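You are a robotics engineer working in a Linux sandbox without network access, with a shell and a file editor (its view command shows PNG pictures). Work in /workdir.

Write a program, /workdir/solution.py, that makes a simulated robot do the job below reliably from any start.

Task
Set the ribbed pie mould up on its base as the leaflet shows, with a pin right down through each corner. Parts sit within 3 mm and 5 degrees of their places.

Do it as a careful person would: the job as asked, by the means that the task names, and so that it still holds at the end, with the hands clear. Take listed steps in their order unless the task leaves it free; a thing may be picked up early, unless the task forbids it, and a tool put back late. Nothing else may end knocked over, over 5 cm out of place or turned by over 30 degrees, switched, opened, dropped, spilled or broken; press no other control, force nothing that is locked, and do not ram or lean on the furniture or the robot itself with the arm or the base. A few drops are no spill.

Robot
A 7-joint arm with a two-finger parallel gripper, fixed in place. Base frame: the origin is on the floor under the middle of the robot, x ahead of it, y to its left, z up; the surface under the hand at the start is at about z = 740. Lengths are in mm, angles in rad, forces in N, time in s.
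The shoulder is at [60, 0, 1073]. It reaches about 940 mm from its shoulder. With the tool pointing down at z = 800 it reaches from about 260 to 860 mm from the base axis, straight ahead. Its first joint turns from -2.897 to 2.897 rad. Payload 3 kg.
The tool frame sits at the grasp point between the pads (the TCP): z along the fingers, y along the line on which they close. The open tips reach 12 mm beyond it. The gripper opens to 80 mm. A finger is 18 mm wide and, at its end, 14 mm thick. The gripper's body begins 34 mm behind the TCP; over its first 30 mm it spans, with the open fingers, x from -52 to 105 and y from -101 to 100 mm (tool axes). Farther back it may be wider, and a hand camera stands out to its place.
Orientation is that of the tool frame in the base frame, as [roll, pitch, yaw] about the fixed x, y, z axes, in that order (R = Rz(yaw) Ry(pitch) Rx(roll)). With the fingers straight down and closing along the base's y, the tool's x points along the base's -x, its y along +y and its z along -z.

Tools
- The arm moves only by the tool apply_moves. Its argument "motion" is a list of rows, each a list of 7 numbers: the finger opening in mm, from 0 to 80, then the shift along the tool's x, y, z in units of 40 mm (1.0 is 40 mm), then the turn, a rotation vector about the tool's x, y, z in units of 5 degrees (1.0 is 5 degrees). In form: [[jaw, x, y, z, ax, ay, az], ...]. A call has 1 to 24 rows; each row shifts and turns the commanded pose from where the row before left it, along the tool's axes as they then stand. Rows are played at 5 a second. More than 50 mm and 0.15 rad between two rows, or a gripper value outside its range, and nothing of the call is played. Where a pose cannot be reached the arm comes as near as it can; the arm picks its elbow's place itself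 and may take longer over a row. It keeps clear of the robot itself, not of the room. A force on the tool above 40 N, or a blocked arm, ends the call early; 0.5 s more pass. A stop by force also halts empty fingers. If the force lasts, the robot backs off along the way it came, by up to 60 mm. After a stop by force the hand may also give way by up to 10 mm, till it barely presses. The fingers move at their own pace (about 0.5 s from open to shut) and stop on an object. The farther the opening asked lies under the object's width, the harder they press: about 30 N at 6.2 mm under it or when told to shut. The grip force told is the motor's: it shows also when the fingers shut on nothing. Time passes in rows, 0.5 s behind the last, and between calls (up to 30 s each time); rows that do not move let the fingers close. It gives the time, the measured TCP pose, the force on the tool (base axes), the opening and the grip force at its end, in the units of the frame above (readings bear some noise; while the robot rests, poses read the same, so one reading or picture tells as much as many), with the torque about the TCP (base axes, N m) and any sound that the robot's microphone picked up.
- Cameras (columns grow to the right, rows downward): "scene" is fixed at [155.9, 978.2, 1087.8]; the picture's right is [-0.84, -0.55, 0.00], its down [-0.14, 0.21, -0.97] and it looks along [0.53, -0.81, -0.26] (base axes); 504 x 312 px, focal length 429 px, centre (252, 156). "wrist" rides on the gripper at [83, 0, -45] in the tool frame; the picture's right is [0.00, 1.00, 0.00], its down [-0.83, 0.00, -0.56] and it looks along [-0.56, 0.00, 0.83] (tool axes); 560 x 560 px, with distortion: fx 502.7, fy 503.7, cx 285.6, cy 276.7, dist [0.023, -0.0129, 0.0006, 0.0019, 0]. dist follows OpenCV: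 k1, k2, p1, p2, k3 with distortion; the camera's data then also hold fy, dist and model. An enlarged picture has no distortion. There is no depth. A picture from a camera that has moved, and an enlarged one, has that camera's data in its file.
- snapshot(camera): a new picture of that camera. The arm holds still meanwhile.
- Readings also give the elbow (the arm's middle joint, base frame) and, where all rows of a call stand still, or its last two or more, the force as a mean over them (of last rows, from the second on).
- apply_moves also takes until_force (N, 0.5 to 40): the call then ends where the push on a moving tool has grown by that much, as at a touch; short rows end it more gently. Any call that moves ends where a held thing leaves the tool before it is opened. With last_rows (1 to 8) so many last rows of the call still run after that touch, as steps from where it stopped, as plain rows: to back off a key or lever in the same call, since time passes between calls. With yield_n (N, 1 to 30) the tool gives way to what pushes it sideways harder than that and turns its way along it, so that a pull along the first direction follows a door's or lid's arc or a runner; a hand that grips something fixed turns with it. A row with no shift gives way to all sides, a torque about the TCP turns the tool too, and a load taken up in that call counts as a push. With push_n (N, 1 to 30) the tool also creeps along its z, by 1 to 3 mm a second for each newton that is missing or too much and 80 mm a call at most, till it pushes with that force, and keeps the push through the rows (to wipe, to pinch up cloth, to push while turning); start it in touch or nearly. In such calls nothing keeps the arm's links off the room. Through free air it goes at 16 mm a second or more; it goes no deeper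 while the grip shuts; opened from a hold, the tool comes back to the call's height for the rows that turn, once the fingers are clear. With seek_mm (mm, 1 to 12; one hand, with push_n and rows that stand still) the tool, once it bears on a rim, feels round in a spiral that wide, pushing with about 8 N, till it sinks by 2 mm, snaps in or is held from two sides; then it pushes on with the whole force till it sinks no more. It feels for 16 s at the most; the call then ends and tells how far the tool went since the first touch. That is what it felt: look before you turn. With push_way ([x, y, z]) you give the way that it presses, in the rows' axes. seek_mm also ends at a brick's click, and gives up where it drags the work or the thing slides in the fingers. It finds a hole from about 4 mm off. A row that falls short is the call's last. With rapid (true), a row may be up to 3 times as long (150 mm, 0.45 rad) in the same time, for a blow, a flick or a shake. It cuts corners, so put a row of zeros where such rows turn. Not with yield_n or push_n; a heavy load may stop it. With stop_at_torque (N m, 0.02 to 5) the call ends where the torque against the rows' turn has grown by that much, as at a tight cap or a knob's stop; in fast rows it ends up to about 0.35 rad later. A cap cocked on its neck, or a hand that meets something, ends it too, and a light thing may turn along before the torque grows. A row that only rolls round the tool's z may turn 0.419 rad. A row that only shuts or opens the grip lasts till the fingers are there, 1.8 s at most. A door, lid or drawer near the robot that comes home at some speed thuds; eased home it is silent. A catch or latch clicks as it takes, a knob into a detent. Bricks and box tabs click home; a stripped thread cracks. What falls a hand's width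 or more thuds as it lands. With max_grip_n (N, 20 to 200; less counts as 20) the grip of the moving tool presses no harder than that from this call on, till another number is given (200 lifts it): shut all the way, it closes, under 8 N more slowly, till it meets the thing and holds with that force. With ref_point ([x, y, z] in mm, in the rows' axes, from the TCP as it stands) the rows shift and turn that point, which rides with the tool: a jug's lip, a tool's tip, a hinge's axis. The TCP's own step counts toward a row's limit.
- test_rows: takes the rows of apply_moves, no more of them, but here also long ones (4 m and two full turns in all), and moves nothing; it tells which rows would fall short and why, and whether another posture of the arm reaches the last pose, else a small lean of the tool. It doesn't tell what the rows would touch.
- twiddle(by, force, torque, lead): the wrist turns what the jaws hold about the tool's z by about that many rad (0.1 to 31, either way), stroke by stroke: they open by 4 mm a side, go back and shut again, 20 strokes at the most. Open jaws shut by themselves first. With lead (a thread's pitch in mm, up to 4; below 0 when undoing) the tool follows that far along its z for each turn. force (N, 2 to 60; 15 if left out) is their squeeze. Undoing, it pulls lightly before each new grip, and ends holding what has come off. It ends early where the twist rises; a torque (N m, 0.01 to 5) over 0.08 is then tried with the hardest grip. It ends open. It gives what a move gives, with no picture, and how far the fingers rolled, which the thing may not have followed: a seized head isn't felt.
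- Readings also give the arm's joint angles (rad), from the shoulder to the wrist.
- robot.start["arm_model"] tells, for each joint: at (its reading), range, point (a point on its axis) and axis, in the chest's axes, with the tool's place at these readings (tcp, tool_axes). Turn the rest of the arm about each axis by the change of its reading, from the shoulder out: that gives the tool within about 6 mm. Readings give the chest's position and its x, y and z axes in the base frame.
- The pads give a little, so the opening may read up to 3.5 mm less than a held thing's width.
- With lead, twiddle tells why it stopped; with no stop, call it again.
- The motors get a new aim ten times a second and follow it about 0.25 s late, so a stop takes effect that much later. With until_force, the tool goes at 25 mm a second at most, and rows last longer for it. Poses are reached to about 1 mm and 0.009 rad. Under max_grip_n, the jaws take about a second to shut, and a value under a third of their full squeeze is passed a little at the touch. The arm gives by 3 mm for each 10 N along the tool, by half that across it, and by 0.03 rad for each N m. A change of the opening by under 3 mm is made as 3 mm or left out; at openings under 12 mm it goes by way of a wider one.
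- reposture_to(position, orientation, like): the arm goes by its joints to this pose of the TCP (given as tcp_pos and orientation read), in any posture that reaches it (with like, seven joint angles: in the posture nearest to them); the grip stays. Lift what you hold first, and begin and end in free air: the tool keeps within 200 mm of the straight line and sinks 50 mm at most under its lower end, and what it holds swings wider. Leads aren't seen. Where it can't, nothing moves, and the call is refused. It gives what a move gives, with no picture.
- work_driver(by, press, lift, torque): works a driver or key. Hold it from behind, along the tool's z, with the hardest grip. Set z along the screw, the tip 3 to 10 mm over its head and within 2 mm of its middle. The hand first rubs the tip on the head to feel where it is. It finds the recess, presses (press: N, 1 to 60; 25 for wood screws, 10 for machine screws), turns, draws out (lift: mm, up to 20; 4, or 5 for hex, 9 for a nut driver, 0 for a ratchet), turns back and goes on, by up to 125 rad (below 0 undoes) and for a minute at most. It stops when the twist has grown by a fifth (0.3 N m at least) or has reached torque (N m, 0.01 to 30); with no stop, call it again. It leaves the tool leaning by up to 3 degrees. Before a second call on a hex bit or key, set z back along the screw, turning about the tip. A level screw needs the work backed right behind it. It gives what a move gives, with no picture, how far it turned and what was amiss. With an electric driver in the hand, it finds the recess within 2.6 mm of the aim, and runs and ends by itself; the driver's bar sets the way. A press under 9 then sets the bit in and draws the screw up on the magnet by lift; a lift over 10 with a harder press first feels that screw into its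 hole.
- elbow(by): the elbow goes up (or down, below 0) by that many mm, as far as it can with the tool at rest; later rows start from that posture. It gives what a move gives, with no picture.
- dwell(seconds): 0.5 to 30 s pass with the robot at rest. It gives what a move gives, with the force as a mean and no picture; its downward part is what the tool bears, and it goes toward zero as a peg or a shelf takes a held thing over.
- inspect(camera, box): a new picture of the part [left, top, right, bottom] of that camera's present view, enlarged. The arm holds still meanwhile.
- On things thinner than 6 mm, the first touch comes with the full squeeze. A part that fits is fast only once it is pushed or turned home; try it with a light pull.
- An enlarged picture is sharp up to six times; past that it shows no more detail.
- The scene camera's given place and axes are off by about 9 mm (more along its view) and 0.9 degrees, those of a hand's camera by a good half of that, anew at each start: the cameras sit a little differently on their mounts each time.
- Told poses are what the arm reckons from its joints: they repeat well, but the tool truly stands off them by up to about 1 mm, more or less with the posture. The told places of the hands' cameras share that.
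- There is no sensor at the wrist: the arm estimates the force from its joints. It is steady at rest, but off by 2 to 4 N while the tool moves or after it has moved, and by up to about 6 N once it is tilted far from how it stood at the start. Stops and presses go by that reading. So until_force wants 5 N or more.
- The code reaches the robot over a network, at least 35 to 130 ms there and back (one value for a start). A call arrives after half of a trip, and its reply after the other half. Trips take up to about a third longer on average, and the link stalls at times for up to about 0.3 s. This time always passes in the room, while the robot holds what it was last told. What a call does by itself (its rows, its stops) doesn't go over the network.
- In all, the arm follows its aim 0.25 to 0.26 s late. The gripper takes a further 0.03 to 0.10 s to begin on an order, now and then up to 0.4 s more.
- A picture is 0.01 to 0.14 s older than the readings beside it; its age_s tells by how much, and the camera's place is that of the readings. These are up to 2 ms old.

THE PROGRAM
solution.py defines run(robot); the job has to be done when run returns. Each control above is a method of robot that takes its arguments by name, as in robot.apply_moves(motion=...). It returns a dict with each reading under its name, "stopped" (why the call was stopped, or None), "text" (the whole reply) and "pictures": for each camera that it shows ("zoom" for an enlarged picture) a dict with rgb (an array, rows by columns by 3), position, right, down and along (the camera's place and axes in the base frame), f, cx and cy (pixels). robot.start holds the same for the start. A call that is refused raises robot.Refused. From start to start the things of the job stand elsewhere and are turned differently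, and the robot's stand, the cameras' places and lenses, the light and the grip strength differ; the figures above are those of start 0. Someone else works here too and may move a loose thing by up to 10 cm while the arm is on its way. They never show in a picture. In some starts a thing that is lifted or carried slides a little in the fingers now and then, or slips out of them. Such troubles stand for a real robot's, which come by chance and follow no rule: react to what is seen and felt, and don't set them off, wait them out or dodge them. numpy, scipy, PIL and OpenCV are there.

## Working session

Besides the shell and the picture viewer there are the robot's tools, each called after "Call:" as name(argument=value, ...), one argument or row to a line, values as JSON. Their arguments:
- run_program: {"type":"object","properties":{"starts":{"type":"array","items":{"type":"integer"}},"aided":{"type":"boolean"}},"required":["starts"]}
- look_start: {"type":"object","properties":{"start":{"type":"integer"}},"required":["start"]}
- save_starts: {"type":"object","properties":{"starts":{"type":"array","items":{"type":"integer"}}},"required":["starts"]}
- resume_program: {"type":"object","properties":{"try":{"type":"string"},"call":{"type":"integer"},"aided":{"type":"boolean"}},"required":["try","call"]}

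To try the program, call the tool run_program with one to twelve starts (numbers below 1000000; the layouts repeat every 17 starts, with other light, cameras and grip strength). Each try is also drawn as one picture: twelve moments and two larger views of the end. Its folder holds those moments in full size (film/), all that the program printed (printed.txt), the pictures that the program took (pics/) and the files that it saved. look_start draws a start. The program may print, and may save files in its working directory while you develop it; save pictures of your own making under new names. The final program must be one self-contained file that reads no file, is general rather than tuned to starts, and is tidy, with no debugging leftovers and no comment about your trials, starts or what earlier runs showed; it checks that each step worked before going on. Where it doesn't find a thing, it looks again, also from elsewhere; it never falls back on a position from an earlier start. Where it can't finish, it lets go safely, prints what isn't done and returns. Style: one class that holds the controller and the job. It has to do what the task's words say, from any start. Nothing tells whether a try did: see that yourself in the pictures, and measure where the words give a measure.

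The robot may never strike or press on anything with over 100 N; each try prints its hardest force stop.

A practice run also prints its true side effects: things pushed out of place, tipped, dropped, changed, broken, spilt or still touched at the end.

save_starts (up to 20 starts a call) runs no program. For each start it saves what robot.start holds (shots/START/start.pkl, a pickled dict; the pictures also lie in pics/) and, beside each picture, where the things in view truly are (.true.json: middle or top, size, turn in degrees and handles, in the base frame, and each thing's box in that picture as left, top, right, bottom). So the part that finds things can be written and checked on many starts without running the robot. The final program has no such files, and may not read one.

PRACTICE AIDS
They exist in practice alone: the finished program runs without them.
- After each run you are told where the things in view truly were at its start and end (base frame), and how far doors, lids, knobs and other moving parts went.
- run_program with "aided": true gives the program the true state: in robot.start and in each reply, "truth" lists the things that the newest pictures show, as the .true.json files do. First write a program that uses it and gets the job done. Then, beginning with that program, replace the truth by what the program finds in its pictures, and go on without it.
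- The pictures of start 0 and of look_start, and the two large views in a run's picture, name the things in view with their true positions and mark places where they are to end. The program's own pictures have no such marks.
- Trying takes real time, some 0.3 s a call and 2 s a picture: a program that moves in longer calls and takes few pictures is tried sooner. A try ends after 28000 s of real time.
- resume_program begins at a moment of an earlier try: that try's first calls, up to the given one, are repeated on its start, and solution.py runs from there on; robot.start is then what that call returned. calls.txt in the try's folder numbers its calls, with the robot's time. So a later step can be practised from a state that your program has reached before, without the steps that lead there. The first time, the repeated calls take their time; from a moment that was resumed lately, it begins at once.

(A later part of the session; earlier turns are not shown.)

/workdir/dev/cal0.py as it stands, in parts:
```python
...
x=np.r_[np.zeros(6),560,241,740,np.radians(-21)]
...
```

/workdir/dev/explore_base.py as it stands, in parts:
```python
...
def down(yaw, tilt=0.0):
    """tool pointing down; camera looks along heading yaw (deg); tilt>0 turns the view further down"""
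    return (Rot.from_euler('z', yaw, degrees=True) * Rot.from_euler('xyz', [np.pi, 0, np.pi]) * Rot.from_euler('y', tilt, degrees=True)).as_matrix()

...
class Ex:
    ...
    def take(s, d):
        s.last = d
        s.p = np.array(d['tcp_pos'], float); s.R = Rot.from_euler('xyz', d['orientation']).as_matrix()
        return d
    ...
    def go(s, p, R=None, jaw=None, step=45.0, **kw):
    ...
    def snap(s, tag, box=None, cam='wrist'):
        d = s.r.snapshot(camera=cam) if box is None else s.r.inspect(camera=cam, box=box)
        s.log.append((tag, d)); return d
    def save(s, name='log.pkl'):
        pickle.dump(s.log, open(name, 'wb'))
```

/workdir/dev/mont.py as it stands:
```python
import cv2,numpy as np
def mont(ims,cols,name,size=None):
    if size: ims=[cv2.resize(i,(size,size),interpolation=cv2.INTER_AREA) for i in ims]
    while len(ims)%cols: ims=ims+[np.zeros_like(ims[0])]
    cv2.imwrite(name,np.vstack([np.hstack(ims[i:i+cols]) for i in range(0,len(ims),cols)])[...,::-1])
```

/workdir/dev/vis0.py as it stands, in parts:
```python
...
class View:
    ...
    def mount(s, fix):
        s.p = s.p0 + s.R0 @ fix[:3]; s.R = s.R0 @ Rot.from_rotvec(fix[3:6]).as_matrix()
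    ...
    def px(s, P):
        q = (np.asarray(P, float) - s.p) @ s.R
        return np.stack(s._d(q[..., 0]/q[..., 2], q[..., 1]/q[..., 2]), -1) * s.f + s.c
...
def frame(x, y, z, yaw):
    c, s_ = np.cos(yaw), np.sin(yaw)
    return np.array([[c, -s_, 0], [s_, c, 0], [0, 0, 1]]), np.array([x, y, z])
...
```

Call:
run_program(
  starts=[0],
  aided=true,
)

```text
start 0: the program ran to its end; ended at 97 s after 69 calls; force stops 0; side effects: none; picture: runs/004_start0/film.png
truly, at the start (base frame, mm): mould base middle [560.0, 241.0, 744.0], turned -21.0 degrees; mould end middle [440.0, 73.0, 771.0], turned -92.0 degrees; mould side middle [533.0, 512.0, 771.0], turned -56.0 degrees; mould end middle [580.0, 19.0, 771.0], turned -94.0 degrees; mould side middle [705.0, 503.0, 771.0], turned -89.0 degrees; brass ring pin middle [675.0, 61.0, 790.0], turned -77.0 degrees; brass ring pin middle [686.0, 18.0, 790.0], turned -77.0 degrees; brass ring pin middle [695.0, -26.0, 790.0], turned -77.0 degrees; brass ring pin middle [706.0, -70.0, 790.0], turned -77.0 degrees
truly, at the end (base frame, mm): mould base middle [560.0, 241.0, 744.0], turned -21.0 degrees; mould end middle [440.0, 73.0, 771.0], turned -92.0 degrees; mould side middle [532.0, 513.0, 771.0], turned -56.0 degrees; mould end middle [580.0, 19.0, 771.0], turned -94.0 degrees; mould side middle [705.0, 503.0, 771.0], turned -89.0 degrees; brass ring pin middle [675.0, 61.0, 790.0], turned -77.0 degrees; brass ring pin middle [686.0, 18.0, 790.0], turned -77.0 degrees; brass ring pin middle [695.0, -26.0, 790.0], turned -77.0 degrees; brass ring pin middle [706.0, -70.0, 790.0], turned -77.0 degrees; leaflet middle [884.0, 286.0, 873.0], turned -99.0 degrees
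 t 69.6 []
go [543.8 494.9 860. ] -> [543.3, 495.4, 859.5] [-3.14, 0.0, -0.976] F [-1.4, 0.3, 0.3] op 30.4 t 70.5 []
go [543.8 494.9 790. ] -> [543.9, 495.1, 790.4] [-3.14, 0.0, -0.988] F [-1.3, 0.1, 0.5] op 30.4 t 72.2 []
go [543.8 494.9 790. ] -> [544.0, 494.8, 789.9] [3.141, 0.0, -0.977] F [-1.3, 0.2, 0.4] op 30.4 t 73.1 []
[0, 0, 0, 0, 0, 0] [543.9, 494.9, 790.0] [3.141, 0.0, -0.977] [-1.3, 0.2, 0.4] 74.8
time_s: 74.8
tcp_pos: [543.9, 494.9, 790.0]
orientation: [3.141, 0.0, -0.977]
ft_force: [-1.3, 0.2, 0.4]
mean force: [-1.41, 0.24, 0.45]
moment: [0.1, -0.15, -0.04]
opening: 3.5
grip_force: 29.8
joint angles: [1.03, 0.843, -0.271, 1.59, 0.297, 0.75, -1.536]
elbow: [228.0, 236.0, 1224.1]
joints allow a turn about the tool's z of: [4.014, -2.618]
chest position: [0.0, -0.1, 1072.9]
chest axes: [[1.0, 0.0, 0.0], [0.0, 1.0, 0.0], [0.0, 0.0, 1.0]]
go [543.8 494.9 850. ] -> [543.9, 494.0, 848.8] [3.141, -0.002, -0.977] F [-1.3, -1.1, 0.0] op 3.5 t 76.6 []
time_s: 78.2
tcp_pos: [544.2, 494.1, 849.1]
orientation: [3.141, -0.002, -0.977]
ft_force: [-1.4, -1.2, 0.1]
mean force: [-1.27, -1.11, 0.0]
moment: [0.11, -0.09, 0.0]
opening: 3.5
grip_force: 30.4
joint angles: [1.059, 0.735, -0.311, 1.614, 0.279, 0.836, -1.529]
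elbow: [214.0, 223.1, 1255.0]
chest position: [0.0, -0.1, 1072.9]
chest axes: [[1.0, 0.0, 0.0], [0.0, 1.0, 0.0], [0.0, 0.0, 1.0]]
go [543.8 494.9 795. ] -> [544.5, 495.2, 796.2] [-3.141, 0.005, -0.988] F [-1.1, 0.9, -0.4] op 3.5 t 90.7 []
STOP stopped in row 10: the force on the tool changed by as much as was asked; the commanded pose now lies on the row's line, as far along as the tool got
go [543.8 494.9 780. ] -> [543.4, 496.1, 789.8] [3.142, 0.002, -0.983] F [-1.8, 0.1, 3.4] op 3.5 t 93.5 []
time_s: 93.5
tcp_pos: [543.4, 496.1, 789.8]
orientation: [3.142, 0.002, -0.983]
ft_force: [-1.8, 0.1, 3.4]
moment: [-0.03, -0.23, 0.03]
opening: 3.5
grip_force: 30.5
joint angles: [1.028, 0.843, -0.267, 1.587, 0.295, 0.75, -1.529]
elbow: [228.0, 235.9, 1223.9]
joints allow a turn about the tool's z of: [4.014, -2.618]
chest position: [0.0, -0.1, 1072.9]
chest axes: [[1.0, 0.0, 0.0], [0.0, 1.0, 0.0], [0.0, 0.0, 1.0]]
stopped in row 10: the force on the tool changed by as much as was asked; the commanded pose now lies on the row's line, as far along as the tool got
[0, 0, 0, 0, 0, 0] [543.4, 496.1, 789.8] [-3.142, 0.002, -0.984] [-1.4, 0.6, 2.6] 95.1
go [543.8 494.9 900. ] -> [544.0, 495.2, 900.3] [-3.142, 0.002, -0.983] F [-2.0, 2.0, 0.3] op 30.4 t 97.3 []
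```

```bash
cd /workdir; D=$(ls -d runs/* | tail -1); grep -v -e chest -e elbow -e 'joint' $D/printed.txt | cut -c1-200; python3 -c "
import pickle,sys;sys.path.insert(0,'dev')
from mont import *
L=pickle.load(open('$D/log.pkl','rb'))
pic=lambda d:list(d['pictures'].values())[0]
mont([pic(d)['rgb'] for t,d in L if t in('pre','at','lift')],3,'pics/a.png')
"
```

```text
go [450. 100. 950.] -> [449.6, 99.3, 950.0] [3.14, -0.002, 3.142] F [-1.9, 1.3, 1.2] op 80.0 t 2.6 []
[0, 0, 0, 0, 0, 0] [449.7, 99.8, 950.3] [3.142, 0.0, 3.142] [-1.9, 1.2, 1.1] 3.4
[0, 0, 0, 0, 0, 0] [449.6, 99.8, 950.3] [3.142, 0.0, 3.142] [-2.0, 1.3, 1.1] 4.2
[0, 0, 0, 0, 0, 0] [449.6, 99.8, 950.2] [3.142, 0.0, 3.142] [-1.9, 1.2, 0.9] 5.7
[0.3, 0, 0, 0, 0, 0] [449.6, 99.8, 950.3] [3.142, 0.0, 3.142] [-2.0, 1.2, 1.0] 6.5
[0.3, 0, 0, 0, 0, 0] [449.7, 99.8, 950.3] [3.142, 0.0, 3.142] [-1.9, 1.3, 1.2] 7.4
[0.3, 0, 0, 0, 0, 0] [448.5, 100.2, 950.2] [3.142, 0.0, 3.142] [-2.0, 1.8, 1.4] 8.2
[0.3, 0, 0, 0, 0, 0] [448.6, 100.2, 950.1] [3.142, 0.0, 3.142] [-1.8, 1.8, 1.5] 9.0
[0.3, 0, 0, 0, 0, 0] [448.6, 100.2, 950.2] [3.142, 0.0, 3.142] [-1.9, 1.8, 1.6] 9.9
[-0.3, 0, 0, 0, 0, 0] [448.5, 100.2, 950.1] [3.142, 0.0, 3.142] [-1.9, 1.8, 1.6] 10.7
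[-0.3, 0, 0, 0, 0, 0] [448.6, 100.2, 950.2] [3.142, 0.0, 3.142] [-2.0, 1.8, 1.7] 11.6
[-0.3, 0, 0, 0, 0, 0] [448.5, 100.2, 950.1] [3.142, 0.0, 3.142] [-1.9, 1.8, 1.6] 12.4
[-0.3, 0, 0, 0, 0, 0] [449.0, 100.0, 950.4] [3.142, 0.0, 3.142] [-2.9, 1.7, 1.6] 13.2
[-0.3, 0, 0, 0, 0, 0] [449.0, 100.0, 950.4] [3.142, 0.0, 3.142] [-2.8, 1.7, 1.6] 14.1
[0, 1, 0, 0, 0, 0] [450.0, 100.5, 950.3] [3.142, 0.0, 3.142] [-3.1, 1.9, 1.6] 14.9
[0, 1, 0, 0, 0, 0] [449.6, 101.4, 950.3] [3.142, 0.0, 3.142] [-3.4, 1.8, 1.1] 15.7
[0, 1, 0, 0, 0, 0] [449.8, 102.8, 950.4] [3.142, 0.0, 3.142] [-3.4, 1.4, 0.9] 16.6
[0, -1, 0, 0, 0, 0] [449.3, 101.7, 950.2] [3.142, 0.0, 3.142] [-2.5, 1.7, 0.7] 17.4
[0, -1, 0, 0, 0, 0] [449.4, 100.5, 950.1] [3.142, 0.0, 3.142] [-1.6, 0.3, 1.4] 18.2
[0, -1, 0, 0, 0, 0] [450.1, 99.6, 950.2] [3.142, 0.0, 3.142] [-0.7, 0.2, 1.4] 19.1
[0, 0, 0, 0, 0, 0.2] [450.0, 99.7, 950.2] [3.142, 0.0, 3.142] [-0.8, 0.0, 1.3] 19.9
[0, 0, 0, 0, 0, 0.2] [450.0, 99.7, 950.3] [3.141, 0.0, 3.133] [0.1, -0.2, 1.2] 20.8
[0, 0, 0, 0, 0, 0.2] [450.0, 99.7, 950.2] [3.141, 0.0, 3.133] [0.1, -0.2, 1.2] 21.6
[0, 0, 0, 0, 0, -0.2] [450.0, 99.7, 950.2] [3.141, 0.0, 3.133] [0.0, -0.1, 1.2] 22.4
[0, 0, 0, 0, 0, -0.2] [450.0, 99.7, 950.2] [3.141, 0.0, 3.133] [0.0, -0.2, 1.3] 23.2
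[0, 0, 0, 0, 0, -0.2] [450.0, 99.7, 950.2] [-3.141, 0.0, 3.141] [0.0, -0.6, 1.8] 24.1
[0, 0, 10, 0, 0, 0] [449.9, 99.6, 940.4] [-3.141, 0.0, 3.141] [-1.3, 0.3, 1.8] 24.9
[0, 0, 10, 0, 0, 0] [450.1, 99.8, 930.7] [-3.141, 0.0, 3.141] [-1.3, 1.6, 2.5] 25.8
[0, 0, 10, 0, 0, 0] [450.1, 100.0, 920.4] [-3.141, 0.0, 3.141] [-0.4, 0.5, 1.3] 26.6
[0, 0, 10, 0, 0, 0] [449.5, 99.4, 910.2] [-3.141, 0.0, 3.141] [-0.8, 0.4, -0.2] 27.4
[0, 0, 0, 0, 0, 0] [449.6, 99.6, 910.5] [-3.141, 0.0, 3.141] [-1.1, 0.2, 0.1] 28.2
[0, 0, -1, 0, 0, 0] [449.7, 99.6, 930.6] [-3.141, 0.0, 3.141] [-2.4, 0.3, 0.7] 32.9
[0, 0, -1, 0, 0, 0] [449.4, 99.5, 950.1] [-3.141, 0.0, 3.141] [-1.9, 1.1, 0.0] 37.5
[0, 0, 1, 0, 0, 0] [449.7, 99.7, 930.1] [-3.141, 0.0, 3.141] [-0.5, 0.2, -0.2] 42.2
[0, 0, 1, 0, 0, 0] [449.6, 100.1, 910.6] [-3.141, 0.0, 3.141] [-0.9, 0.2, 1.5] 46.8
go [440.1  73.4 860. ] -> [440.3, 73.2, 859.5] [3.138, 0.002, -1.604] F [-3.2, 0.7, 1.4] op 30.1 t 49.6 []
go [440.1  73.4 860. ] -> [440.2, 73.1, 859.7] [-3.14, -0.005, -1.606] F [-2.9, 1.3, 1.7] op 30.1 t 50.5 []
go [440.1  73.4 790. ] -> [440.1, 73.8, 790.8] [-3.14, 0.0, -1.607] F [-2.6, 0.7, 0.0] op 30.1 t 52.3 []
go [440.1  73.4 790. ] -> [440.1, 73.7, 789.9] [-3.14, 0.0, -1.607] F [-1.9, 0.2, 0.5] op 30.1 t 53.1 []
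[0, 0, 0, 0, 0, 0] [440.0, 73.7, 789.8] [-3.14, 0.0, -1.607] [-2.1, 0.0, 0.5] 54.9
time_s: 54.9
tcp_pos: [440.0, 73.7, 789.8]
orientation: [-3.14, 0.0, -1.607]
ft_force: [-2.1, 0.0, 0.5]
mean force: [-2.03, 0.18, 0.54]
moment: [0.08, -0.24, 0.12]
opening: 3.5
grip_force: 29.7
go [440.1  73.4 850. ] -> [439.6, 73.0, 850.0] [3.14, 0.007, -1.607] F [-1.3, -0.4, -2.6] op 3.5 t 56.7 []
time_s: 58.3
tcp_pos: [439.7, 72.9, 849.8]
orientation: [3.14, 0.007, -1.607]
ft_force: [-1.3, -0.3, -2.3]
mean force: [-1.4, -0.3, -2.43]
moment: [0.13, -0.24, -0.13]
opening: 3.5
grip_force: 29.8
go [440.1  73.4 795. ] -> [440.6, 72.5, 794.2] [-3.14, 0.0, -1.607] F [-0.3, -0.4, -0.2] op 3.5 t 59.9 []
STOP stopped in row 8: the force on the tool changed by as much as was asked; the commanded pose now lies on the row's line, as far along as the tool got
go [440.1  73.4 780. ] -> [440.4, 73.8, 789.8] [-3.14, 0.0, -1.606] F [-1.3, -0.9, 0.8] op 3.5 t 62.0 []
time_s: 62.0
tcp_pos: [440.4, 73.8, 789.8]
orientation: [-3.14, 0.0, -1.606]
ft_force: [-1.3, -0.9, 0.8]
moment: [0.21, -0.07, 0.28]
opening: 3.5
grip_force: 29.9
stopped in row 8: the force on the tool changed by as much as was asked; the commanded pose now lies on the row's line, as far along as the tool got
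[0, 0, 0, 0, 0, 0] [440.4, 73.8, 789.8] [-3.14, 0.0, -1.606] [-1.5, -0.8, 1.1] 63.7
go [440.1  73.4 900. ] -> [440.7, 72.7, 900.5] [3.136, -0.005, -1.608] F [-1.3, -0.8, 1.0] op 30.4 t 65.9 []
go [543.8 494.9 900. ] -> [542.2, 495.4, 899.9] [-3.14, -0.002, -0.976] F [-0.8, 1.6, -0.3] op 30.4 t 68.7 []
go [543.8 494.9 860. ] -> [544.2, 494.8, 861.1] [-3.14, 0.0, -0.984] F [-1.3, 0.4, -0.1] op 30.4 t 69.6 []
go [543.8 494.9 860. ] -> [543.3, 495.4, 859.5] [-3.14, 0.0, -0.976] F [-1.4, 0.3, 0.3] op 30.4 t 70.5 []
go [543.8 494.9 790. ] -> [543.9, 495.1, 790.4] [-3.14, 0.0, -0.988] F [-1.3, 0.1, 0.5] op 30.4 t 72.2 []
go [543.8 494.9 790. ] -> [544.0, 494.8, 789.9] [3.141, 0.0, -0.977] F [-1.3, 0.2, 0.4] op 30.4 t 73.1 []
[0, 0, 0, 0, 0, 0] [543.9, 494.9, 790.0] [3.141, 0.0, -0.977] [-1.3, 0.2, 0.4] 74.8
time_s: 74.8
tcp_pos: [543.9, 494.9, 790.0]
orientation: [3.141, 0.0, -0.977]
ft_force: [-1.3, 0.2, 0.4]
mean force: [-1.41, 0.24, 0.45]
moment: [0.1, -0.15, -0.04]
opening: 3.5
grip_force: 29.8
go [543.8 494.9 850. ] -> [543.9, 494.0, 848.8] [3.141, -0.002, -0.977] F [-1.3, -1.1, 0.0] op 3.5 t 76.6 []
time_s: 78.2
tcp_pos: [544.2, 494.1, 849.1]
orientation: [3.141, -0.002, -0.977]
ft_force: [-1.4, -1.2, 0.1]
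mean force: [-1.27, -1.11, 0.0]
moment: [0.11, -0.09, 0.0]
opening: 3.5
grip_force: 30.4
go [543.8 494.9 795. ] -> [544.5, 495.2, 796.2] [-3.141, 0.005, -0.988] F [-1.1, 0.9, -0.4] op 3.5 t 90.7 []
STOP stopped in row 10: the force on the tool changed by as much as was asked; the commanded pose now lies on the row's line, as far along as the tool got
go [543.8 494.9 780. ] -> [543.4, 496.1, 789.8] [3.142, 0.002, -0.983] F [-1.8, 0.1, 3.4] op 3.5 t 93.5 []
time_s: 93.5
tcp_pos: [543.4, 496.1, 789.8]
orientation: [3.142, 0.002, -0.983]
ft_force: [-1.8, 0.1, 3.4]
moment: [-0.03, -0.23, 0.03]
opening: 3.5
grip_force: 30.5
stopped in row 10: the force on the tool changed by as much as was asked; the commanded pose now lies on the row's line, as far along as the tool got
[0, 0, 0, 0, 0, 0] [543.4, 496.1, 789.8] [-3.142, 0.002, -0.984] [-1.4, 0.6, 2.6] 95.1
go [543.8 494.9 900. ] -> [544.0, 495.2, 900.3] [-3.142, 0.002, -0.983] F [-2.0, 2.0, 0.3] op 30.4 t 97.3 []
```

View /workdir/pics/a.png

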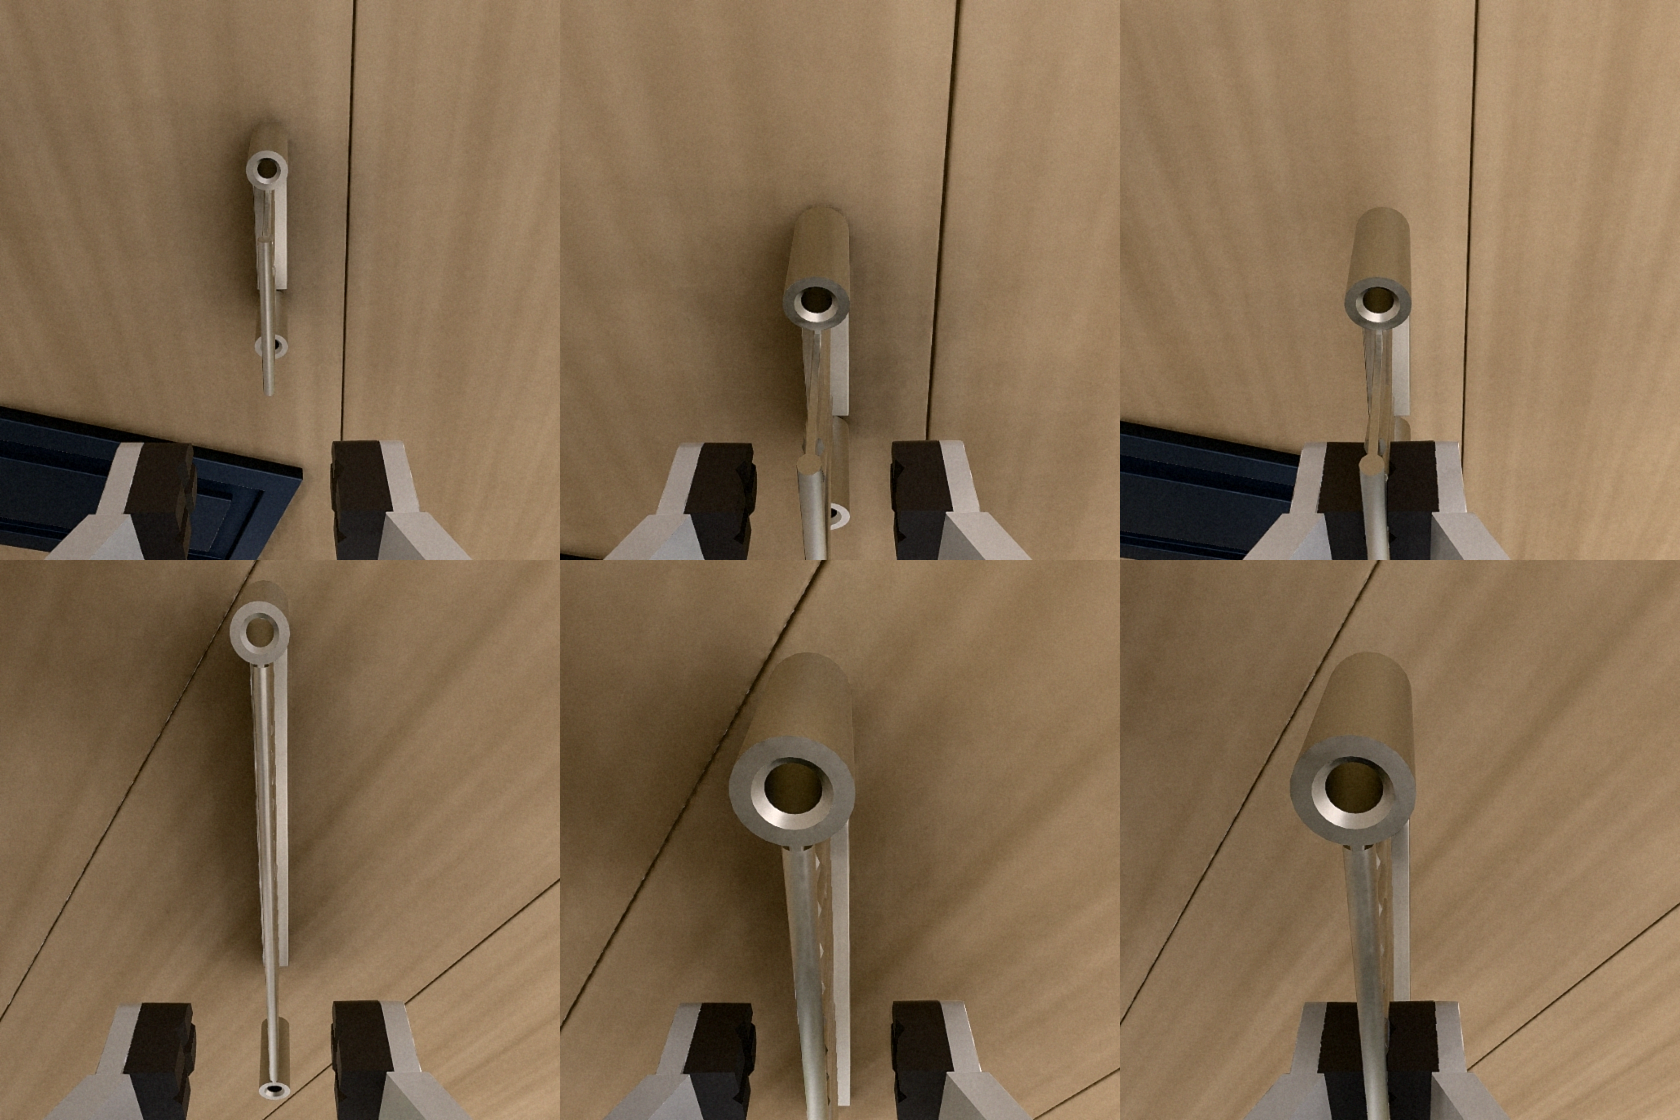

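```bash
cd /workdir; cat dev/explore_base.py > solution.py; cat >> solution.py <<'EOF'

def run(robot):
    e = Ex(robot)
    cp, cR = e.p.copy(), e.R.copy()
    rng=np.random.default_rng(0)
    out=[]
    def path(pts,tag,still=0):
        nonlocal cp,cR
        rows=[]
        for p,R,step in pts:
            rows+=e.rows(p,R,80,step,p0=cp,R0=cR); cp,cR=p,R
        rows+=[[80,0,0,0,0,0,0]]*still
        d=e.take(robot.apply_moves(motion=rows))
        er=np.r_[e.p-cp,np.degrees(Rot.from_matrix(e.R@cR.T).as_rotvec())]
        out.append((tag,cp,cR,d)); return er
    R0=down(70); P=np.array([560,240,900.])
    path([(P,R0,45)],'go')
    for name,dv,dr,step,still in [('z10',[0,0,10],[0,0,0],45,0),('z10s',[0,0,10],[0,0,0],45,2),('z30',[0,0,30],[0,0,0],45,2),('z30slow',[0,0,30],[0,0,0],3,2),('all',[6,6,6],[1.5,1.5,3],45,2),('all-',[-6,-6,-6],[-1.5,-1.5,-3],45,2),('small',[2,2,2],[.5,.5,1.5],45,2),('yaw',[0,0,0],[0,0,2],45,2)]:
        E=[]
        for k in range(8):
            p=P+(rng.uniform(-1,1,3) if k<5 else 0); R=(Rot.from_rotvec(np.radians(rng.uniform(-.5,.5,3)*(k<5))).as_matrix())@R0
            E.append(path([(p+dv,Rot.from_rotvec(np.radians(dr)).as_matrix()@R,45),(p,R,step)],name,still))
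        E=np.array(E); print(name,'mean',np.round(E.mean(0),2),'sd',np.round(E[:5].std(0),2),'sd same',np.round(E[5:].std(0),2))
    for k in range(30):
        er=path([(P+[0,0,-0.4*k],R0,45)],'creep'); print(np.round(er,2),e.last['joint angles'])
    pickle.dump(out,open('log.pkl','wb'))
EOF
```

```text
(no output)
```

Call:
run_program(
  starts=[0],
  aided=true,
)

```text
start 0: the program ran to its end; ended at 133 s after 95 calls; force stops 0; side effects: none; picture: runs/005_start0/film.png
truly, at the start (base frame, mm): mould base middle [560.0, 241.0, 744.0], turned -21.0 degrees; mould end middle [440.0, 73.0, 771.0], turned -92.0 degrees; mould side middle [533.0, 512.0, 771.0], turned -56.0 degrees; mould end middle [580.0, 19.0, 771.0], turned -94.0 degrees; mould side middle [705.0, 503.0, 771.0], turned -89.0 degrees; brass ring pin middle [675.0, 61.0, 790.0], turned -77.0 degrees; brass ring pin middle [686.0, 18.0, 790.0], turned -77.0 degrees; brass ring pin middle [695.0, -26.0, 790.0], turned -77.0 degrees; brass ring pin middle [706.0, -70.0, 790.0], turned -77.0 degrees
truly, at the end (base frame, mm): mould base middle [560.0, 241.0, 744.0], turned -21.0 degrees; mould end middle [440.0, 73.0, 771.0], turned -92.0 degrees; mould side middle [533.0, 512.0, 771.0], turned -56.0 degrees; mould end middle [580.0, 19.0, 771.0], turned -94.0 degrees; mould side middle [705.0, 503.0, 771.0], turned -89.0 degrees; brass ring pin middle [675.0, 61.0, 790.0], turned -77.0 degrees; brass ring pin middle [686.0, 18.0, 790.0], turned -77.0 degrees; brass ring pin middle [695.0, -26.0, 790.0], turned -77.0 degrees; brass ring pin middle [706.0, -70.0, 790.0], turned -77.0 degrees; pin holder middle [690.0, -6.0, 758.0], turned -77.0 degrees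; leaflet middle [884.0, 286.0, 873.0], turned -99.0 degrees
 0.7  -1.    0.01  0.03 -0.01] [0.642, 0.276, -0.194, 2.201, 0.084, 0.672, -0.831]
[ 0.1   0.7  -0.4   0.01  0.03 -0.01] [0.642, 0.276, -0.194, 2.201, 0.084, 0.672, -0.831]
[ 0.1   0.7   0.    0.01  0.03 -0.01] [0.642, 0.276, -0.194, 2.201, 0.084, 0.672, -0.831]
[ 0.1   0.7  -0.8   0.01  0.03 -0.01] [0.642, 0.279, -0.194, 2.201, 0.084, 0.668, -0.833]
[ 0.1   0.7  -0.2   0.01  0.03 -0.01] [0.642, 0.278, -0.194, 2.201, 0.084, 0.668, -0.833]
[ 0.    0.8  -0.9   0.01  0.03  0.11] [0.642, 0.281, -0.194, 2.201, 0.084, 0.667, -0.833]
[ 0.    0.7  -0.4   0.01  0.03 -0.01] [0.642, 0.281, -0.194, 2.201, 0.084, 0.667, -0.833]
[ 0.    0.7   0.1   0.01  0.03 -0.01] [0.642, 0.281, -0.194, 2.201, 0.084, 0.667, -0.833]
[ 0.2   0.6  -0.6   0.01  0.03 -0.01] [0.642, 0.283, -0.192, 2.201, 0.086, 0.665, -0.833]
[ 0.1   0.6   0.    0.01  0.03 -0.01] [0.642, 0.283, -0.192, 2.201, 0.086, 0.665, -0.833]
[ 0.2   0.6   0.   -0.03 -0.09 -0.01] [0.642, 0.283, -0.192, 2.201, 0.086, 0.663, -0.833]
[ 0.    0.8  -0.4   0.01  0.03 -0.01] [0.641, 0.284, -0.192, 2.201, 0.086, 0.661, -0.833]
[ 0.    0.8   0.    0.01  0.03 -0.01] [0.641, 0.284, -0.192, 2.201, 0.086, 0.661, -0.833]
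[ 0.2   0.7  -0.7   0.01  0.03 -0.01] [0.641, 0.286, -0.192, 2.203, 0.087, 0.66, -0.834]
[ 0.1   0.7  -0.2   0.01  0.03 -0.01] [0.641, 0.286, -0.192, 2.203, 0.087, 0.66, -0.834]
[ 0.1   0.7   0.1   0.01  0.03 -0.01] [0.641, 0.286, -0.192, 2.203, 0.087, 0.66, -0.834]
[ 0.1   0.7  -0.4   0.01  0.03 -0.01] [0.641, 0.288, -0.19, 2.203, 0.087, 0.658, -0.834]
[ 0.1   0.7   0.    0.01  0.03 -0.01] [0.641, 0.288, -0.192, 2.203, 0.087, 0.658, -0.834]
[ 0.1   0.8  -0.7   0.01  0.03 -0.01] [0.641, 0.29, -0.19, 2.203, 0.087, 0.656, -0.834]
[ 0.    0.8  -0.2   0.01  0.03 -0.01] [0.641, 0.29, -0.19, 2.203, 0.087, 0.656, -0.834]
[ 0.3   0.8  -0.8   0.01  0.03  0.11] [0.641, 0.293, -0.19, 2.203, 0.089, 0.654, -0.834]
[ 0.3   0.7  -0.3   0.01  0.03 -0.01] [0.641, 0.291, -0.19, 2.203, 0.089, 0.654, -0.834]
[ 0.3   0.7   0.1   0.01  0.03 -0.01] [0.641, 0.291, -0.19, 2.203, 0.089, 0.654, -0.834]
[ 0.3   0.9  -0.4   0.01  0.03 -0.01] [0.639, 0.295, -0.19, 2.203, 0.089, 0.651, -0.836]
[ 0.3   0.9   0.1   0.01  0.03 -0.01] [0.639, 0.295, -0.19, 2.203, 0.089, 0.651, -0.836]
[ 0.2   0.7  -0.6   0.01  0.03 -0.01] [0.639, 0.297, -0.188, 2.203, 0.089, 0.649, -0.836]
[ 0.3   0.7  -0.2   0.01  0.03 -0.01] [0.639, 0.297, -0.188, 2.203, 0.089, 0.649, -0.836]
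[ 0.3   0.7   0.2   0.01  0.03 -0.01] [0.639, 0.297, -0.188, 2.203, 0.089, 0.649, -0.836]
```

```bash
cd /workdir; D=$(ls -d runs/* | tail -1); head -22 $D/printed.txt
```

```text
z10 mean [-0.   -0.07 -0.2  -0.05  0.13  0.01] sd [0.17 0.28 0.15 0.08 0.11 0.14] sd same [0.12 0.05 0.38 0.   0.   0.  ]
z10s mean [ 0.2  -0.09 -0.16  0.    0.09  0.04] sd [0.29 0.21 0.24 0.08 0.14 0.14] sd same [0.12 0.05 0.09 0.   0.   0.  ]
z30 mean [-0.21 -0.25 -0.12  0.11  0.01  0.11] sd [0.1  0.13 0.36 0.11 0.07 0.16] sd same [0.17 0.12 0.05 0.   0.   0.  ]
z30slow mean [ 0.04  0.29 -0.27  0.02 -0.06  0.04] sd [0.43 0.14 0.11 0.09 0.11 0.17] sd same [0.14 0.14 0.08 0.   0.   0.  ]
all mean [-0.23  0.67  0.16  0.13 -0.06  0.17] sd [0.21 0.2  0.42 0.11 0.1  0.15] sd same [0.08 0.05 0.14 0.05 0.12 0.14]
all- mean [-0.29  0.45 -0.28  0.14  0.01  0.05] sd [0.18 0.21 0.33 0.13 0.21 0.12] sd same [0.37 0.25 0.19 0.08 0.17 0.16]
small mean [ 0.09  0.37 -0.29  0.07  0.01  0.08] sd [0.16 0.41 0.21 0.09 0.1  0.1 ] sd same [0.08 0.22 0.12 0.02 0.05 0.03]
yaw mean [ 0.18  0.52 -0.36  0.    0.03  0.04] sd [0.3  0.24 0.28 0.24 0.05 0.15] sd same [0.08 0.08 0.08 0.02 0.06 0.03]
[ 0.1   0.8  -0.7   0.01  0.03 -0.01] [0.644, 0.274, -0.194, 2.201, 0.082, 0.674, -0.831]
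[ 0.1   0.8  -0.3   0.01  0.03 -0.01] [0.644, 0.274, -0.194, 2.201, 0.082, 0.674, -0.831]
[ 0.1   0.7  -1.    0.01  0.03 -0.01] [0.642, 0.276, -0.194, 2.201, 0.084, 0.672, -0.831]
[ 0.1   0.7  -0.4   0.01  0.03 -0.01] [0.642, 0.276, -0.194, 2.201, 0.084, 0.672, -0.831]
[ 0.1   0.7   0.    0.01  0.03 -0.01] [0.642, 0.276, -0.194, 2.201, 0.084, 0.672, -0.831]
[ 0.1   0.7  -0.8   0.01  0.03 -0.01] [0.642, 0.279, -0.194, 2.201, 0.084, 0.668, -0.833]
[ 0.1   0.7  -0.2   0.01  0.03 -0.01] [0.642, 0.278, -0.194, 2.201, 0.084, 0.668, -0.833]
[ 0.    0.8  -0.9   0.01  0.03  0.11] [0.642, 0.281, -0.194, 2.201, 0.084, 0.667, -0.833]
[ 0.    0.7  -0.4   0.01  0.03 -0.01] [0.642, 0.281, -0.194, 2.201, 0.084, 0.667, -0.833]
[ 0.    0.7   0.1   0.01  0.03 -0.01] [0.642, 0.281, -0.194, 2.201, 0.084, 0.667, -0.833]
[ 0.2   0.6  -0.6   0.01  0.03 -0.01] [0.642, 0.283, -0.192, 2.201, 0.086, 0.665, -0.833]
[ 0.1   0.6   0.    0.01  0.03 -0.01] [0.642, 0.283, -0.192, 2.201, 0.086, 0.665, -0.833]
[ 0.2   0.6   0.   -0.03 -0.09 -0.01] [0.642, 0.283, -0.192, 2.201, 0.086, 0.663, -0.833]
[ 0.    0.8  -0.4   0.01  0.03 -0.01] [0.641, 0.284, -0.192, 2.201, 0.086, 0.661, -0.833]
```

Call:
save_starts(
  starts=[17,18,19,21,23,34,35,36,38,40,57,74,91,108,55,72,30,47,31,48],
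)

```text
shots/17: start.pkl, pics/000_scene.true.json, pics/000_wrist.true.json
shots/18: start.pkl, pics/000_scene.true.json, pics/000_wrist.true.json
shots/19: start.pkl, pics/000_scene.true.json, pics/000_wrist.true.json
shots/21: start.pkl, pics/000_scene.true.json, pics/000_wrist.true.json
shots/23: start.pkl, pics/000_scene.true.json, pics/000_wrist.true.json
shots/34: start.pkl, pics/000_scene.true.json, pics/000_wrist.true.json
shots/35: start.pkl, pics/000_scene.true.json, pics/000_wrist.true.json
shots/36: start.pkl, pics/000_scene.true.json, pics/000_wrist.true.json
shots/38: start.pkl, pics/000_scene.true.json, pics/000_wrist.true.json
shots/40: start.pkl, pics/000_scene.true.json, pics/000_wrist.true.json
shots/57: start.pkl, pics/000_scene.true.json, pics/000_wrist.true.json
shots/74: start.pkl, pics/000_scene.true.json, pics/000_wrist.true.json
shots/91: start.pkl, pics/000_scene.true.json, pics/000_wrist.true.json
shots/108: start.pkl, pics/000_scene.true.json, pics/000_wrist.true.json
shots/55: start.pkl, pics/000_scene.true.json, pics/000_wrist.true.json
shots/72: start.pkl, pics/000_scene.true.json, pics/000_wrist.true.json
shots/30: start.pkl, pics/000_scene.true.json, pics/000_wrist.true.json
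shots/47: start.pkl, pics/000_scene.true.json, pics/000_wrist.true.json
shots/31: start.pkl, pics/000_scene.true.json, pics/000_wrist.true.json
shots/48: start.pkl, pics/000_scene.true.json, pics/000_wrist.true.json
```

```bash
cd /workdir; python3 -c "
import json,pickle,numpy as np,os
for s in sorted(map(int,os.listdir('shots')),key=lambda s:(s%17,s)):
    d=pickle.load(open(f'shots/{s}/start.pkl','rb'))
    t=json.load(open(f'shots/{s}/pics/000_scene.true.json'))['things']
    g=lambda n:[x for x in t if x['name']==n]
    r=lambda x:int(np.hypot(x['centre'][0]-60,x['centre'][1]))
    b=g('mould base')[0]; w=d['pictures']['wrist']
    pins=np.array([x['centre'][:2] for x in g('brass ring pin')])
    dm=[int(np.linalg.norm(pins-x['centre'][:2],axis=1).min()) if len(pins) else 0 for x in g('mould end')+[b]]
    print(s%17,s,b['centre'],b['yaw'],'r base',r(b),'sides',[r(x) for x in g('mould side')],'ends',[r(x) for x in g('mould end')],'pins',max([r(x) for x in g('brass ring pin')]+[0]),'end/base-pin',dm,w['f'],w['cx'],w['cy'])
"
```

```text
0 0 [560.0, 241.0, 744.0] -21.0 r base 555 sides [697, 817] ends [386, 520] pins 649 end/base-pin [235, 103, 213] 502.7 285.6 276.7
0 17 [560.0, 241.0, 744.0] -21.0 r base 555 sides [697, 817] ends [386, 520] pins 649 end/base-pin [235, 103, 213] 502.7 285.6 276.7
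0 34 [560.0, 241.0, 744.0] -21.0 r base 555 sides [697, 817] ends [386, 520] pins 649 end/base-pin [235, 103, 213] 502.7 285.6 276.7
1 1 [619.0, 313.0, 744.0] -155.0 r base 640 sides [740, 818] ends [637, 509] pins 781 end/base-pin [136, 259, 239] 502.7 285.6 276.7
1 18 [619.0, 313.0, 744.0] -155.0 r base 640 sides [740, 818] ends [637, 509] pins 781 end/base-pin [136, 259, 239] 502.7 285.6 276.7
1 35 [619.0, 313.0, 744.0] -155.0 r base 640 sides [740, 818] ends [637, 509] pins 781 end/base-pin [136, 259, 239] 502.7 285.6 276.7
2 2 [620.0, 324.0, 744.0] 177.0 r base 646 sides [637, 859] ends [508, 498] pins 646 end/base-pin [142, 139, 179] 502.7 285.6 276.7
2 19 [620.0, 324.0, 744.0] 177.0 r base 646 sides [637, 859] ends [508, 498] pins 646 end/base-pin [142, 139, 179] 502.7 285.6 276.7
2 36 [620.0, 324.0, 744.0] 177.0 r base 646 sides [637, 859] ends [508, 498] pins 646 end/base-pin [142, 139, 179] 502.7 285.6 276.7
3 3 [556.0, 213.0, 744.0] 155.0 r base 539 sides [741, 778] ends [466, 411] pins 683 end/base-pin [154, 207, 230] 502.7 285.6 276.7
4 4 [584.0, 276.0, 744.0] 6.0 r base 592 sides [711, 851] ends [483, 532] pins 616 end/base-pin [152, 89, 196] 502.7 285.6 276.7
4 21 [584.0, 276.0, 744.0] 6.0 r base 592 sides [711, 851] ends [483, 532] pins 656 end/base-pin [152, 89, 196] 502.7 285.6 276.7
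4 38 [584.0, 276.0, 744.0] 6.0 r base 592 sides [711, 851] ends [483, 532] pins 656 end/base-pin [152, 89, 196] 502.7 285.6 276.7
4 55 [584.0, 276.0, 744.0] 6.0 r base 592 sides [711, 851] ends [483, 532] pins 656 end/base-pin [152, 89, 196] 502.7 285.6 276.7
4 72 [584.0, 276.0, 744.0] 6.0 r base 592 sides [711, 851] ends [483, 532] pins 656 end/base-pin [152, 89, 196] 502.7 285.6 276.7
5 5 [542.0, 292.0, 744.0] 134.0 r base 563 sides [771, 838] ends [449, 591] pins 730 end/base-pin [227, 92, 287] 502.7 285.6 276.7
6 6 [593.0, 174.0, 744.0] 88.0 r base 560 sides [683, 807] ends [672, 613] pins 800 end/base-pin [79, 130, 264] 502.7 285.6 276.7
6 23 [593.0, 174.0, 744.0] 88.0 r base 560 sides [683, 807] ends [672, 613] pins 800 end/base-pin [79, 130, 264] 502.7 285.6 276.7
6 40 [593.0, 174.0, 744.0] 88.0 r base 560 sides [683, 807] ends [672, 613] pins 800 end/base-pin [79, 130, 264] 502.7 285.6 276.7
6 57 [593.0, 174.0, 744.0] 88.0 r base 560 sides [683, 807] ends [672, 613] pins 800 end/base-pin [79, 130, 264] 502.7 285.6 276.7
6 74 [593.0, 174.0, 744.0] 88.0 r base 560 sides [683, 807] ends [672, 613] pins 800 end/base-pin [79, 130, 264] 502.7 285.6 276.7
6 91 [593.0, 174.0, 744.0] 88.0 r base 560 sides [683, 807] ends [672, 613] pins 800 end/base-pin [79, 130, 264] 502.7 285.6 276.7
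6 108 [593.0, 174.0, 744.0] 88.0 r base 560 sides [683, 807] ends [672, 613] pins 800 end/base-pin [79, 130, 264] 502.7 285.6 276.7
7 7 [636.0, 259.0, 744.0] 58.0 r base 631 sides [744, 832] ends [406, 568] pins 710 end/base-pin [300, 137, 237] 502.7 285.6 276.7
8 8 [698.0, 116.0, 744.0] -21.0 r base 648 sides [624, 715] ends [369, 458] pins 685 end/base-pin [294, 197, 159] 502.7 285.6 276.7
9 9 [382.0, 444.0, 744.0] -5.0 r base 548 sides [761, 763] ends [579, 618] pins 792 end/base-pin [200, 162, 200] 502.7 285.6 276.7
10 10 [698.0, 177.0, 744.0] -176.0 r base 662 sides [648, 736] ends [442, 501] pins 623 end/base-pin [178, 183, 179] 502.7 285.6 276.7
11 11 [597.0, 169.0, 744.0] -164.0 r base 562 sides [696, 808] ends [658, 575] pins 731 end/base-pin [111, 158, 217] 502.7 285.6 276.7
12 12 [589.0, 232.0, 744.0] 163.0 r base 577 sides [613, 799] ends [393, 518] pins 670 end/base-pin [272, 147, 251] 502.7 285.6 276.7
13 13 [682.0, 258.0, 744.0] 149.0 r base 673 sides [730, 855] ends [421, 524] pins 706 end/base-pin [209, 123, 180] 502.7 285.6 276.7
13 30 [682.0, 258.0, 744.0] 149.0 r base 673 sides [730, 855] ends [421, 524] pins 706 end/base-pin [209, 123, 180] 502.7 285.6 276.7
13 47 [682.0, 258.0, 744.0] 149.0 r base 673 sides [730, 855] ends [421, 524] pins 706 end/base-pin [209, 123, 180] 502.7 285.6 276.7
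14 14 [535.0, 156.0, 744.0] -66.0 r base 499 sides [629, 764] ends [510, 636] pins 774 end/base-pin [263, 120, 301] 502.7 285.6 276.7
14 31 [535.0, 156.0, 744.0] -66.0 r base 499 sides [629, 764] ends [510, 636] pins 774 end/base-pin [263, 120, 301] 502.7 285.6 276.7
14 48 [535.0, 156.0, 744.0] -66.0 r base 499 sides [629, 764] ends [510, 636] pins 774 end/base-pin [263, 120, 301] 502.7 285.6 276.7
15 15 [553.0, 257.0, 744.0] -165.0 r base 555 sides [677, 805] ends [499, 605] pins 756 end/base-pin [240, 149, 215] 502.7 285.6 276.7
16 16 [527.0, 244.0, 744.0] -110.0 r base 526 sides [698, 786] ends [640, 555] pins 769 end/base-pin [131, 173, 300] 502.7 285.6 276.7
```

```bash
cd /workdir; cat >> dev/cal0.py <<'EOF'
F0=[(v.f.copy(),v.c.copy()) for v in V]
def res2(y):
    R,t=frame(*y[6:10]); o=[]
    for v,(P,uv,n,z),(f,c) in zip(V,obs,F0):
        v.mount(y[:6]); v.f=f*(1+y[10]); v.c=c+y[11:13]*z; o.append(((v.px(P@R.T+t)-uv)*n).sum(1)/z-y[13])
    return np.concatenate(o)
for free in ([10],[13],[10,11,12],[10,11,12,13]):
    idx=list(range(10))+free
    def rr(q):
        y=np.zeros(14); y[idx]=q; return res2(y)
    r=least_squares(rr,np.r_[x,np.zeros(len(free))],loss='soft_l1',f_scale=.5,x_scale='jac')
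    print(free,np.round(r.x[:3],2),np.round(np.degrees(r.x[3:6]),3),np.round(r.x[6:9],2),np.round(r.x[10:],4),np.sqrt(np.mean(r.fun**2)))
EOF
python3 dev/cal0.py runs/003_start0/log.pkl | tail -4
cat dev/explore_base.py > solution.py; cat >> solution.py <<'EOF'

def run(robot):
    e = Ex(robot)
    z=[[0,0,0,0,0,0,0]]*4
    print(robot.test_rows(motion=[[80,-20,0,0,0,0,0]]))
    print(robot.test_rows(motion=[[80,-2,0,0,0,0,0],[80,0,0,0,0,0,-30]]))
    print(robot.test_rows(motion=[[80,-2,0,0,0,0,0]]))
    R=down(-77); g=np.array([675.3,62,0])
    e.go([560,100,950],down(-30),jaw=24)
    e.go(g+[0,0,900],R); e.go(g+[0,0,860],R); e.snap('pre')
    e.go(g+[0,0,825],R,step=15); e.go(g+[0,0,825],R);e.snap('at')
    e.jaw=0; e.take(robot.apply_moves(motion=z)); print(e.last['opening']); e.snap('shut')
    e.go(g+[0,0,900],R,step=10); e.snap('lift')
    e.go([580,260,900],down(-21)); e.snap('over'); e.snap('overz',[220,220,360,360]); e.snap('overz',[200,380,380,560])
    e.go([500,500,900],down(-21)); e.go([400,700,900],down(30)); d=e.snap('sc',cam='scene')
    s=d['pictures']['scene']; q=e.p+[0,0,-35]-s['position']; u=s['f']*(q@s['right'])/(q@s['along'])+s['cx']; v=s['f']*(q@s['down'])/(q@s['along'])+s['cy']
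    e.snap('scz',[int(u-40),int(v-70),int(u+40),int(v+70)],cam='scene')
    e.save()
EOF
```

```text
[10] [  6.18  -3.58 -16.38] [ 0.056 -0.122  0.637] [560.46 241.62 739.58] [-0.0066] 0.31218821391872603
[13] [  6.03  -3.4  -17.6 ] [ 0.083 -0.1    0.617] [560.47 241.6  739.57] [0.3759] 0.28815146171360134
[10, 11, 12] [  6.12  -3.57 -15.75] [ 0.346 -0.131  0.665] [560.41 241.64 739.78] [-0.0091 -0.2085 -2.7544] 0.2938713400284159
[10, 11, 12, 13] [  6.02  -3.41 -16.96] [ 0.316 -0.118  0.645] [560.43 241.62 739.74] [-0.0026 -0.2188 -2.2517  0.3447] 0.2745672796079796
```

Call:
run_program(
  starts=[0],
  aided=true,
)

```text
start 0: the program crashed; ended at 20 s after 22 calls; force stops 0; side effects: pm pin0 is still touched; picture: runs/007_start0/film.png
truly, at the start (base frame, mm): mould base middle [560.0, 241.0, 744.0], turned -21.0 degrees; mould end middle [440.0, 73.0, 771.0], turned -92.0 degrees; mould side middle [533.0, 512.0, 771.0], turned -56.0 degrees; mould end middle [580.0, 19.0, 771.0], turned -94.0 degrees; mould side middle [705.0, 503.0, 771.0], turned -89.0 degrees; brass ring pin middle [675.0, 61.0, 790.0], turned -77.0 degrees; brass ring pin middle [686.0, 18.0, 790.0], turned -77.0 degrees; brass ring pin middle [695.0, -26.0, 790.0], turned -77.0 degrees; brass ring pin middle [706.0, -70.0, 790.0], turned -77.0 degrees
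truly, at the end (base frame, mm): mould base middle [560.0, 241.0, 744.0], turned -21.0 degrees; mould end middle [440.0, 73.0, 771.0], turned -92.0 degrees; mould side middle [533.0, 512.0, 771.0], turned -56.0 degrees; mould end middle [580.0, 19.0, 771.0], turned -94.0 degrees; mould side middle [705.0, 503.0, 771.0], turned -89.0 degrees; brass ring pin middle [401.0, 700.0, 865.0], turned 30.0 degrees; brass ring pin middle [687.0, 19.0, 790.0], turned -78.0 degrees; brass ring pin middle [696.0, -25.0, 790.0], turned -77.0 degrees; brass ring pin middle [706.0, -69.0, 790.0], turned -78.0 degrees
ize': [193.0, 13.0, 62.0], 'yaw': -89.0, 'tilt': 0, 'foot_top_z': [740.0, 802.0]}, {'name': 'brass ring pin', 'centre': [675.0, 61.0, 790.0], 'size': [22.0, 5.0, 88.0], 'yaw': -77.0, 'tilt': 1, 'foot_top_z': [746.0, 834.0]}, {'name': 'brass ring pin', 'centre': [686.0, 18.0, 790.0], 'size': [22.0, 5.0, 88.0], 'yaw': -77.0, 'tilt': 2, 'foot_top_z': [746.0, 834.0]}, {'name': 'brass ring pin', 'centre': [695.0, -26.0, 790.0], 'size': [22.0, 5.0, 88.0], 'yaw': -77.0, 'tilt': 1, 'foot_top_z': [746.0, 834.0]}, {'name': 'brass ring pin', 'centre': [706.0, -70.0, 790.0], 'size': [22.0, 5.0, 88.0], 'yaw': -77.0, 'tilt': 2, 'foot_top_z': [746.0, 834.0]}], 'pictures': {}}
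go [560. 100. 950.] -> [559.8, 100.8, 950.6] [3.14, 0.003, 2.621] F [-2.5, 0.4, 1.0] op 24.2 t 3.8 []
go [675.3  62.  900. ] -> [674.8, 60.2, 899.3] [-3.14, -0.002, 1.798] F [-2.4, 0.2, -0.1] op 24.2 t 6.3 []
go [675.3  62.  860. ] -> [675.3, 62.4, 860.5] [-3.14, -0.002, 1.796] F [-2.6, 1.1, -0.9] op 24.2 t 7.3 []
go [675.3  62.  825. ] -> [675.1, 61.5, 824.7] [-3.142, 0.005, 1.796] F [-0.9, 0.2, 1.3] op 24.2 t 8.7 []
go [675.3  62.  825. ] -> [675.7, 62.0, 824.8] [-3.138, -0.003, 1.797] F [-2.3, 0.5, -0.2] op 24.2 t 9.5 []
4.4
go [675.3  62.  900. ] -> [674.3, 62.5, 900.5] [3.141, 0.006, 1.798] F [0.5, 1.0, -1.4] op 4.4 t 13.7 []
go [580. 260. 900.] -> [580.0, 259.3, 900.7] [3.14, 0.0, 2.773] F [-0.5, 0.8, 1.0] op 4.4 t 15.8 []
go [500. 500. 900.] -> [499.9, 500.6, 900.6] [3.138, -0.002, 2.779] F [-2.6, -1.0, 0.4] op 4.4 t 18.1 []
go [400. 700. 900.] -> [400.9, 699.6, 900.6] [-3.138, 0.002, -2.621] F [-0.2, 0.0, 1.2] op 4.4 t 20.1 []
Traceback (most recent call last):
  File "solution.py", line 59, in run
    e.snap('scz',[int(u-40),int(v-70),int(u+40),int(v+70)],cam='scene')
    ~~~~~~^^^^^^^^^^^^^^^^^^^^^^^^^^^^^^^^^^^^^^^^^^^^^^^^^^^^^^^^^^^^^
  File "solution.py", line 39, in snap
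    d = s.r.snapshot(camera=cam) if box is None else s.r.inspect(camera=cam, box=box)
                                                     ~~~~~~~~~~~^^^^^^^^^^^^^^^^^^^^^
Refused: 351 is not a number from 0 to 312
```

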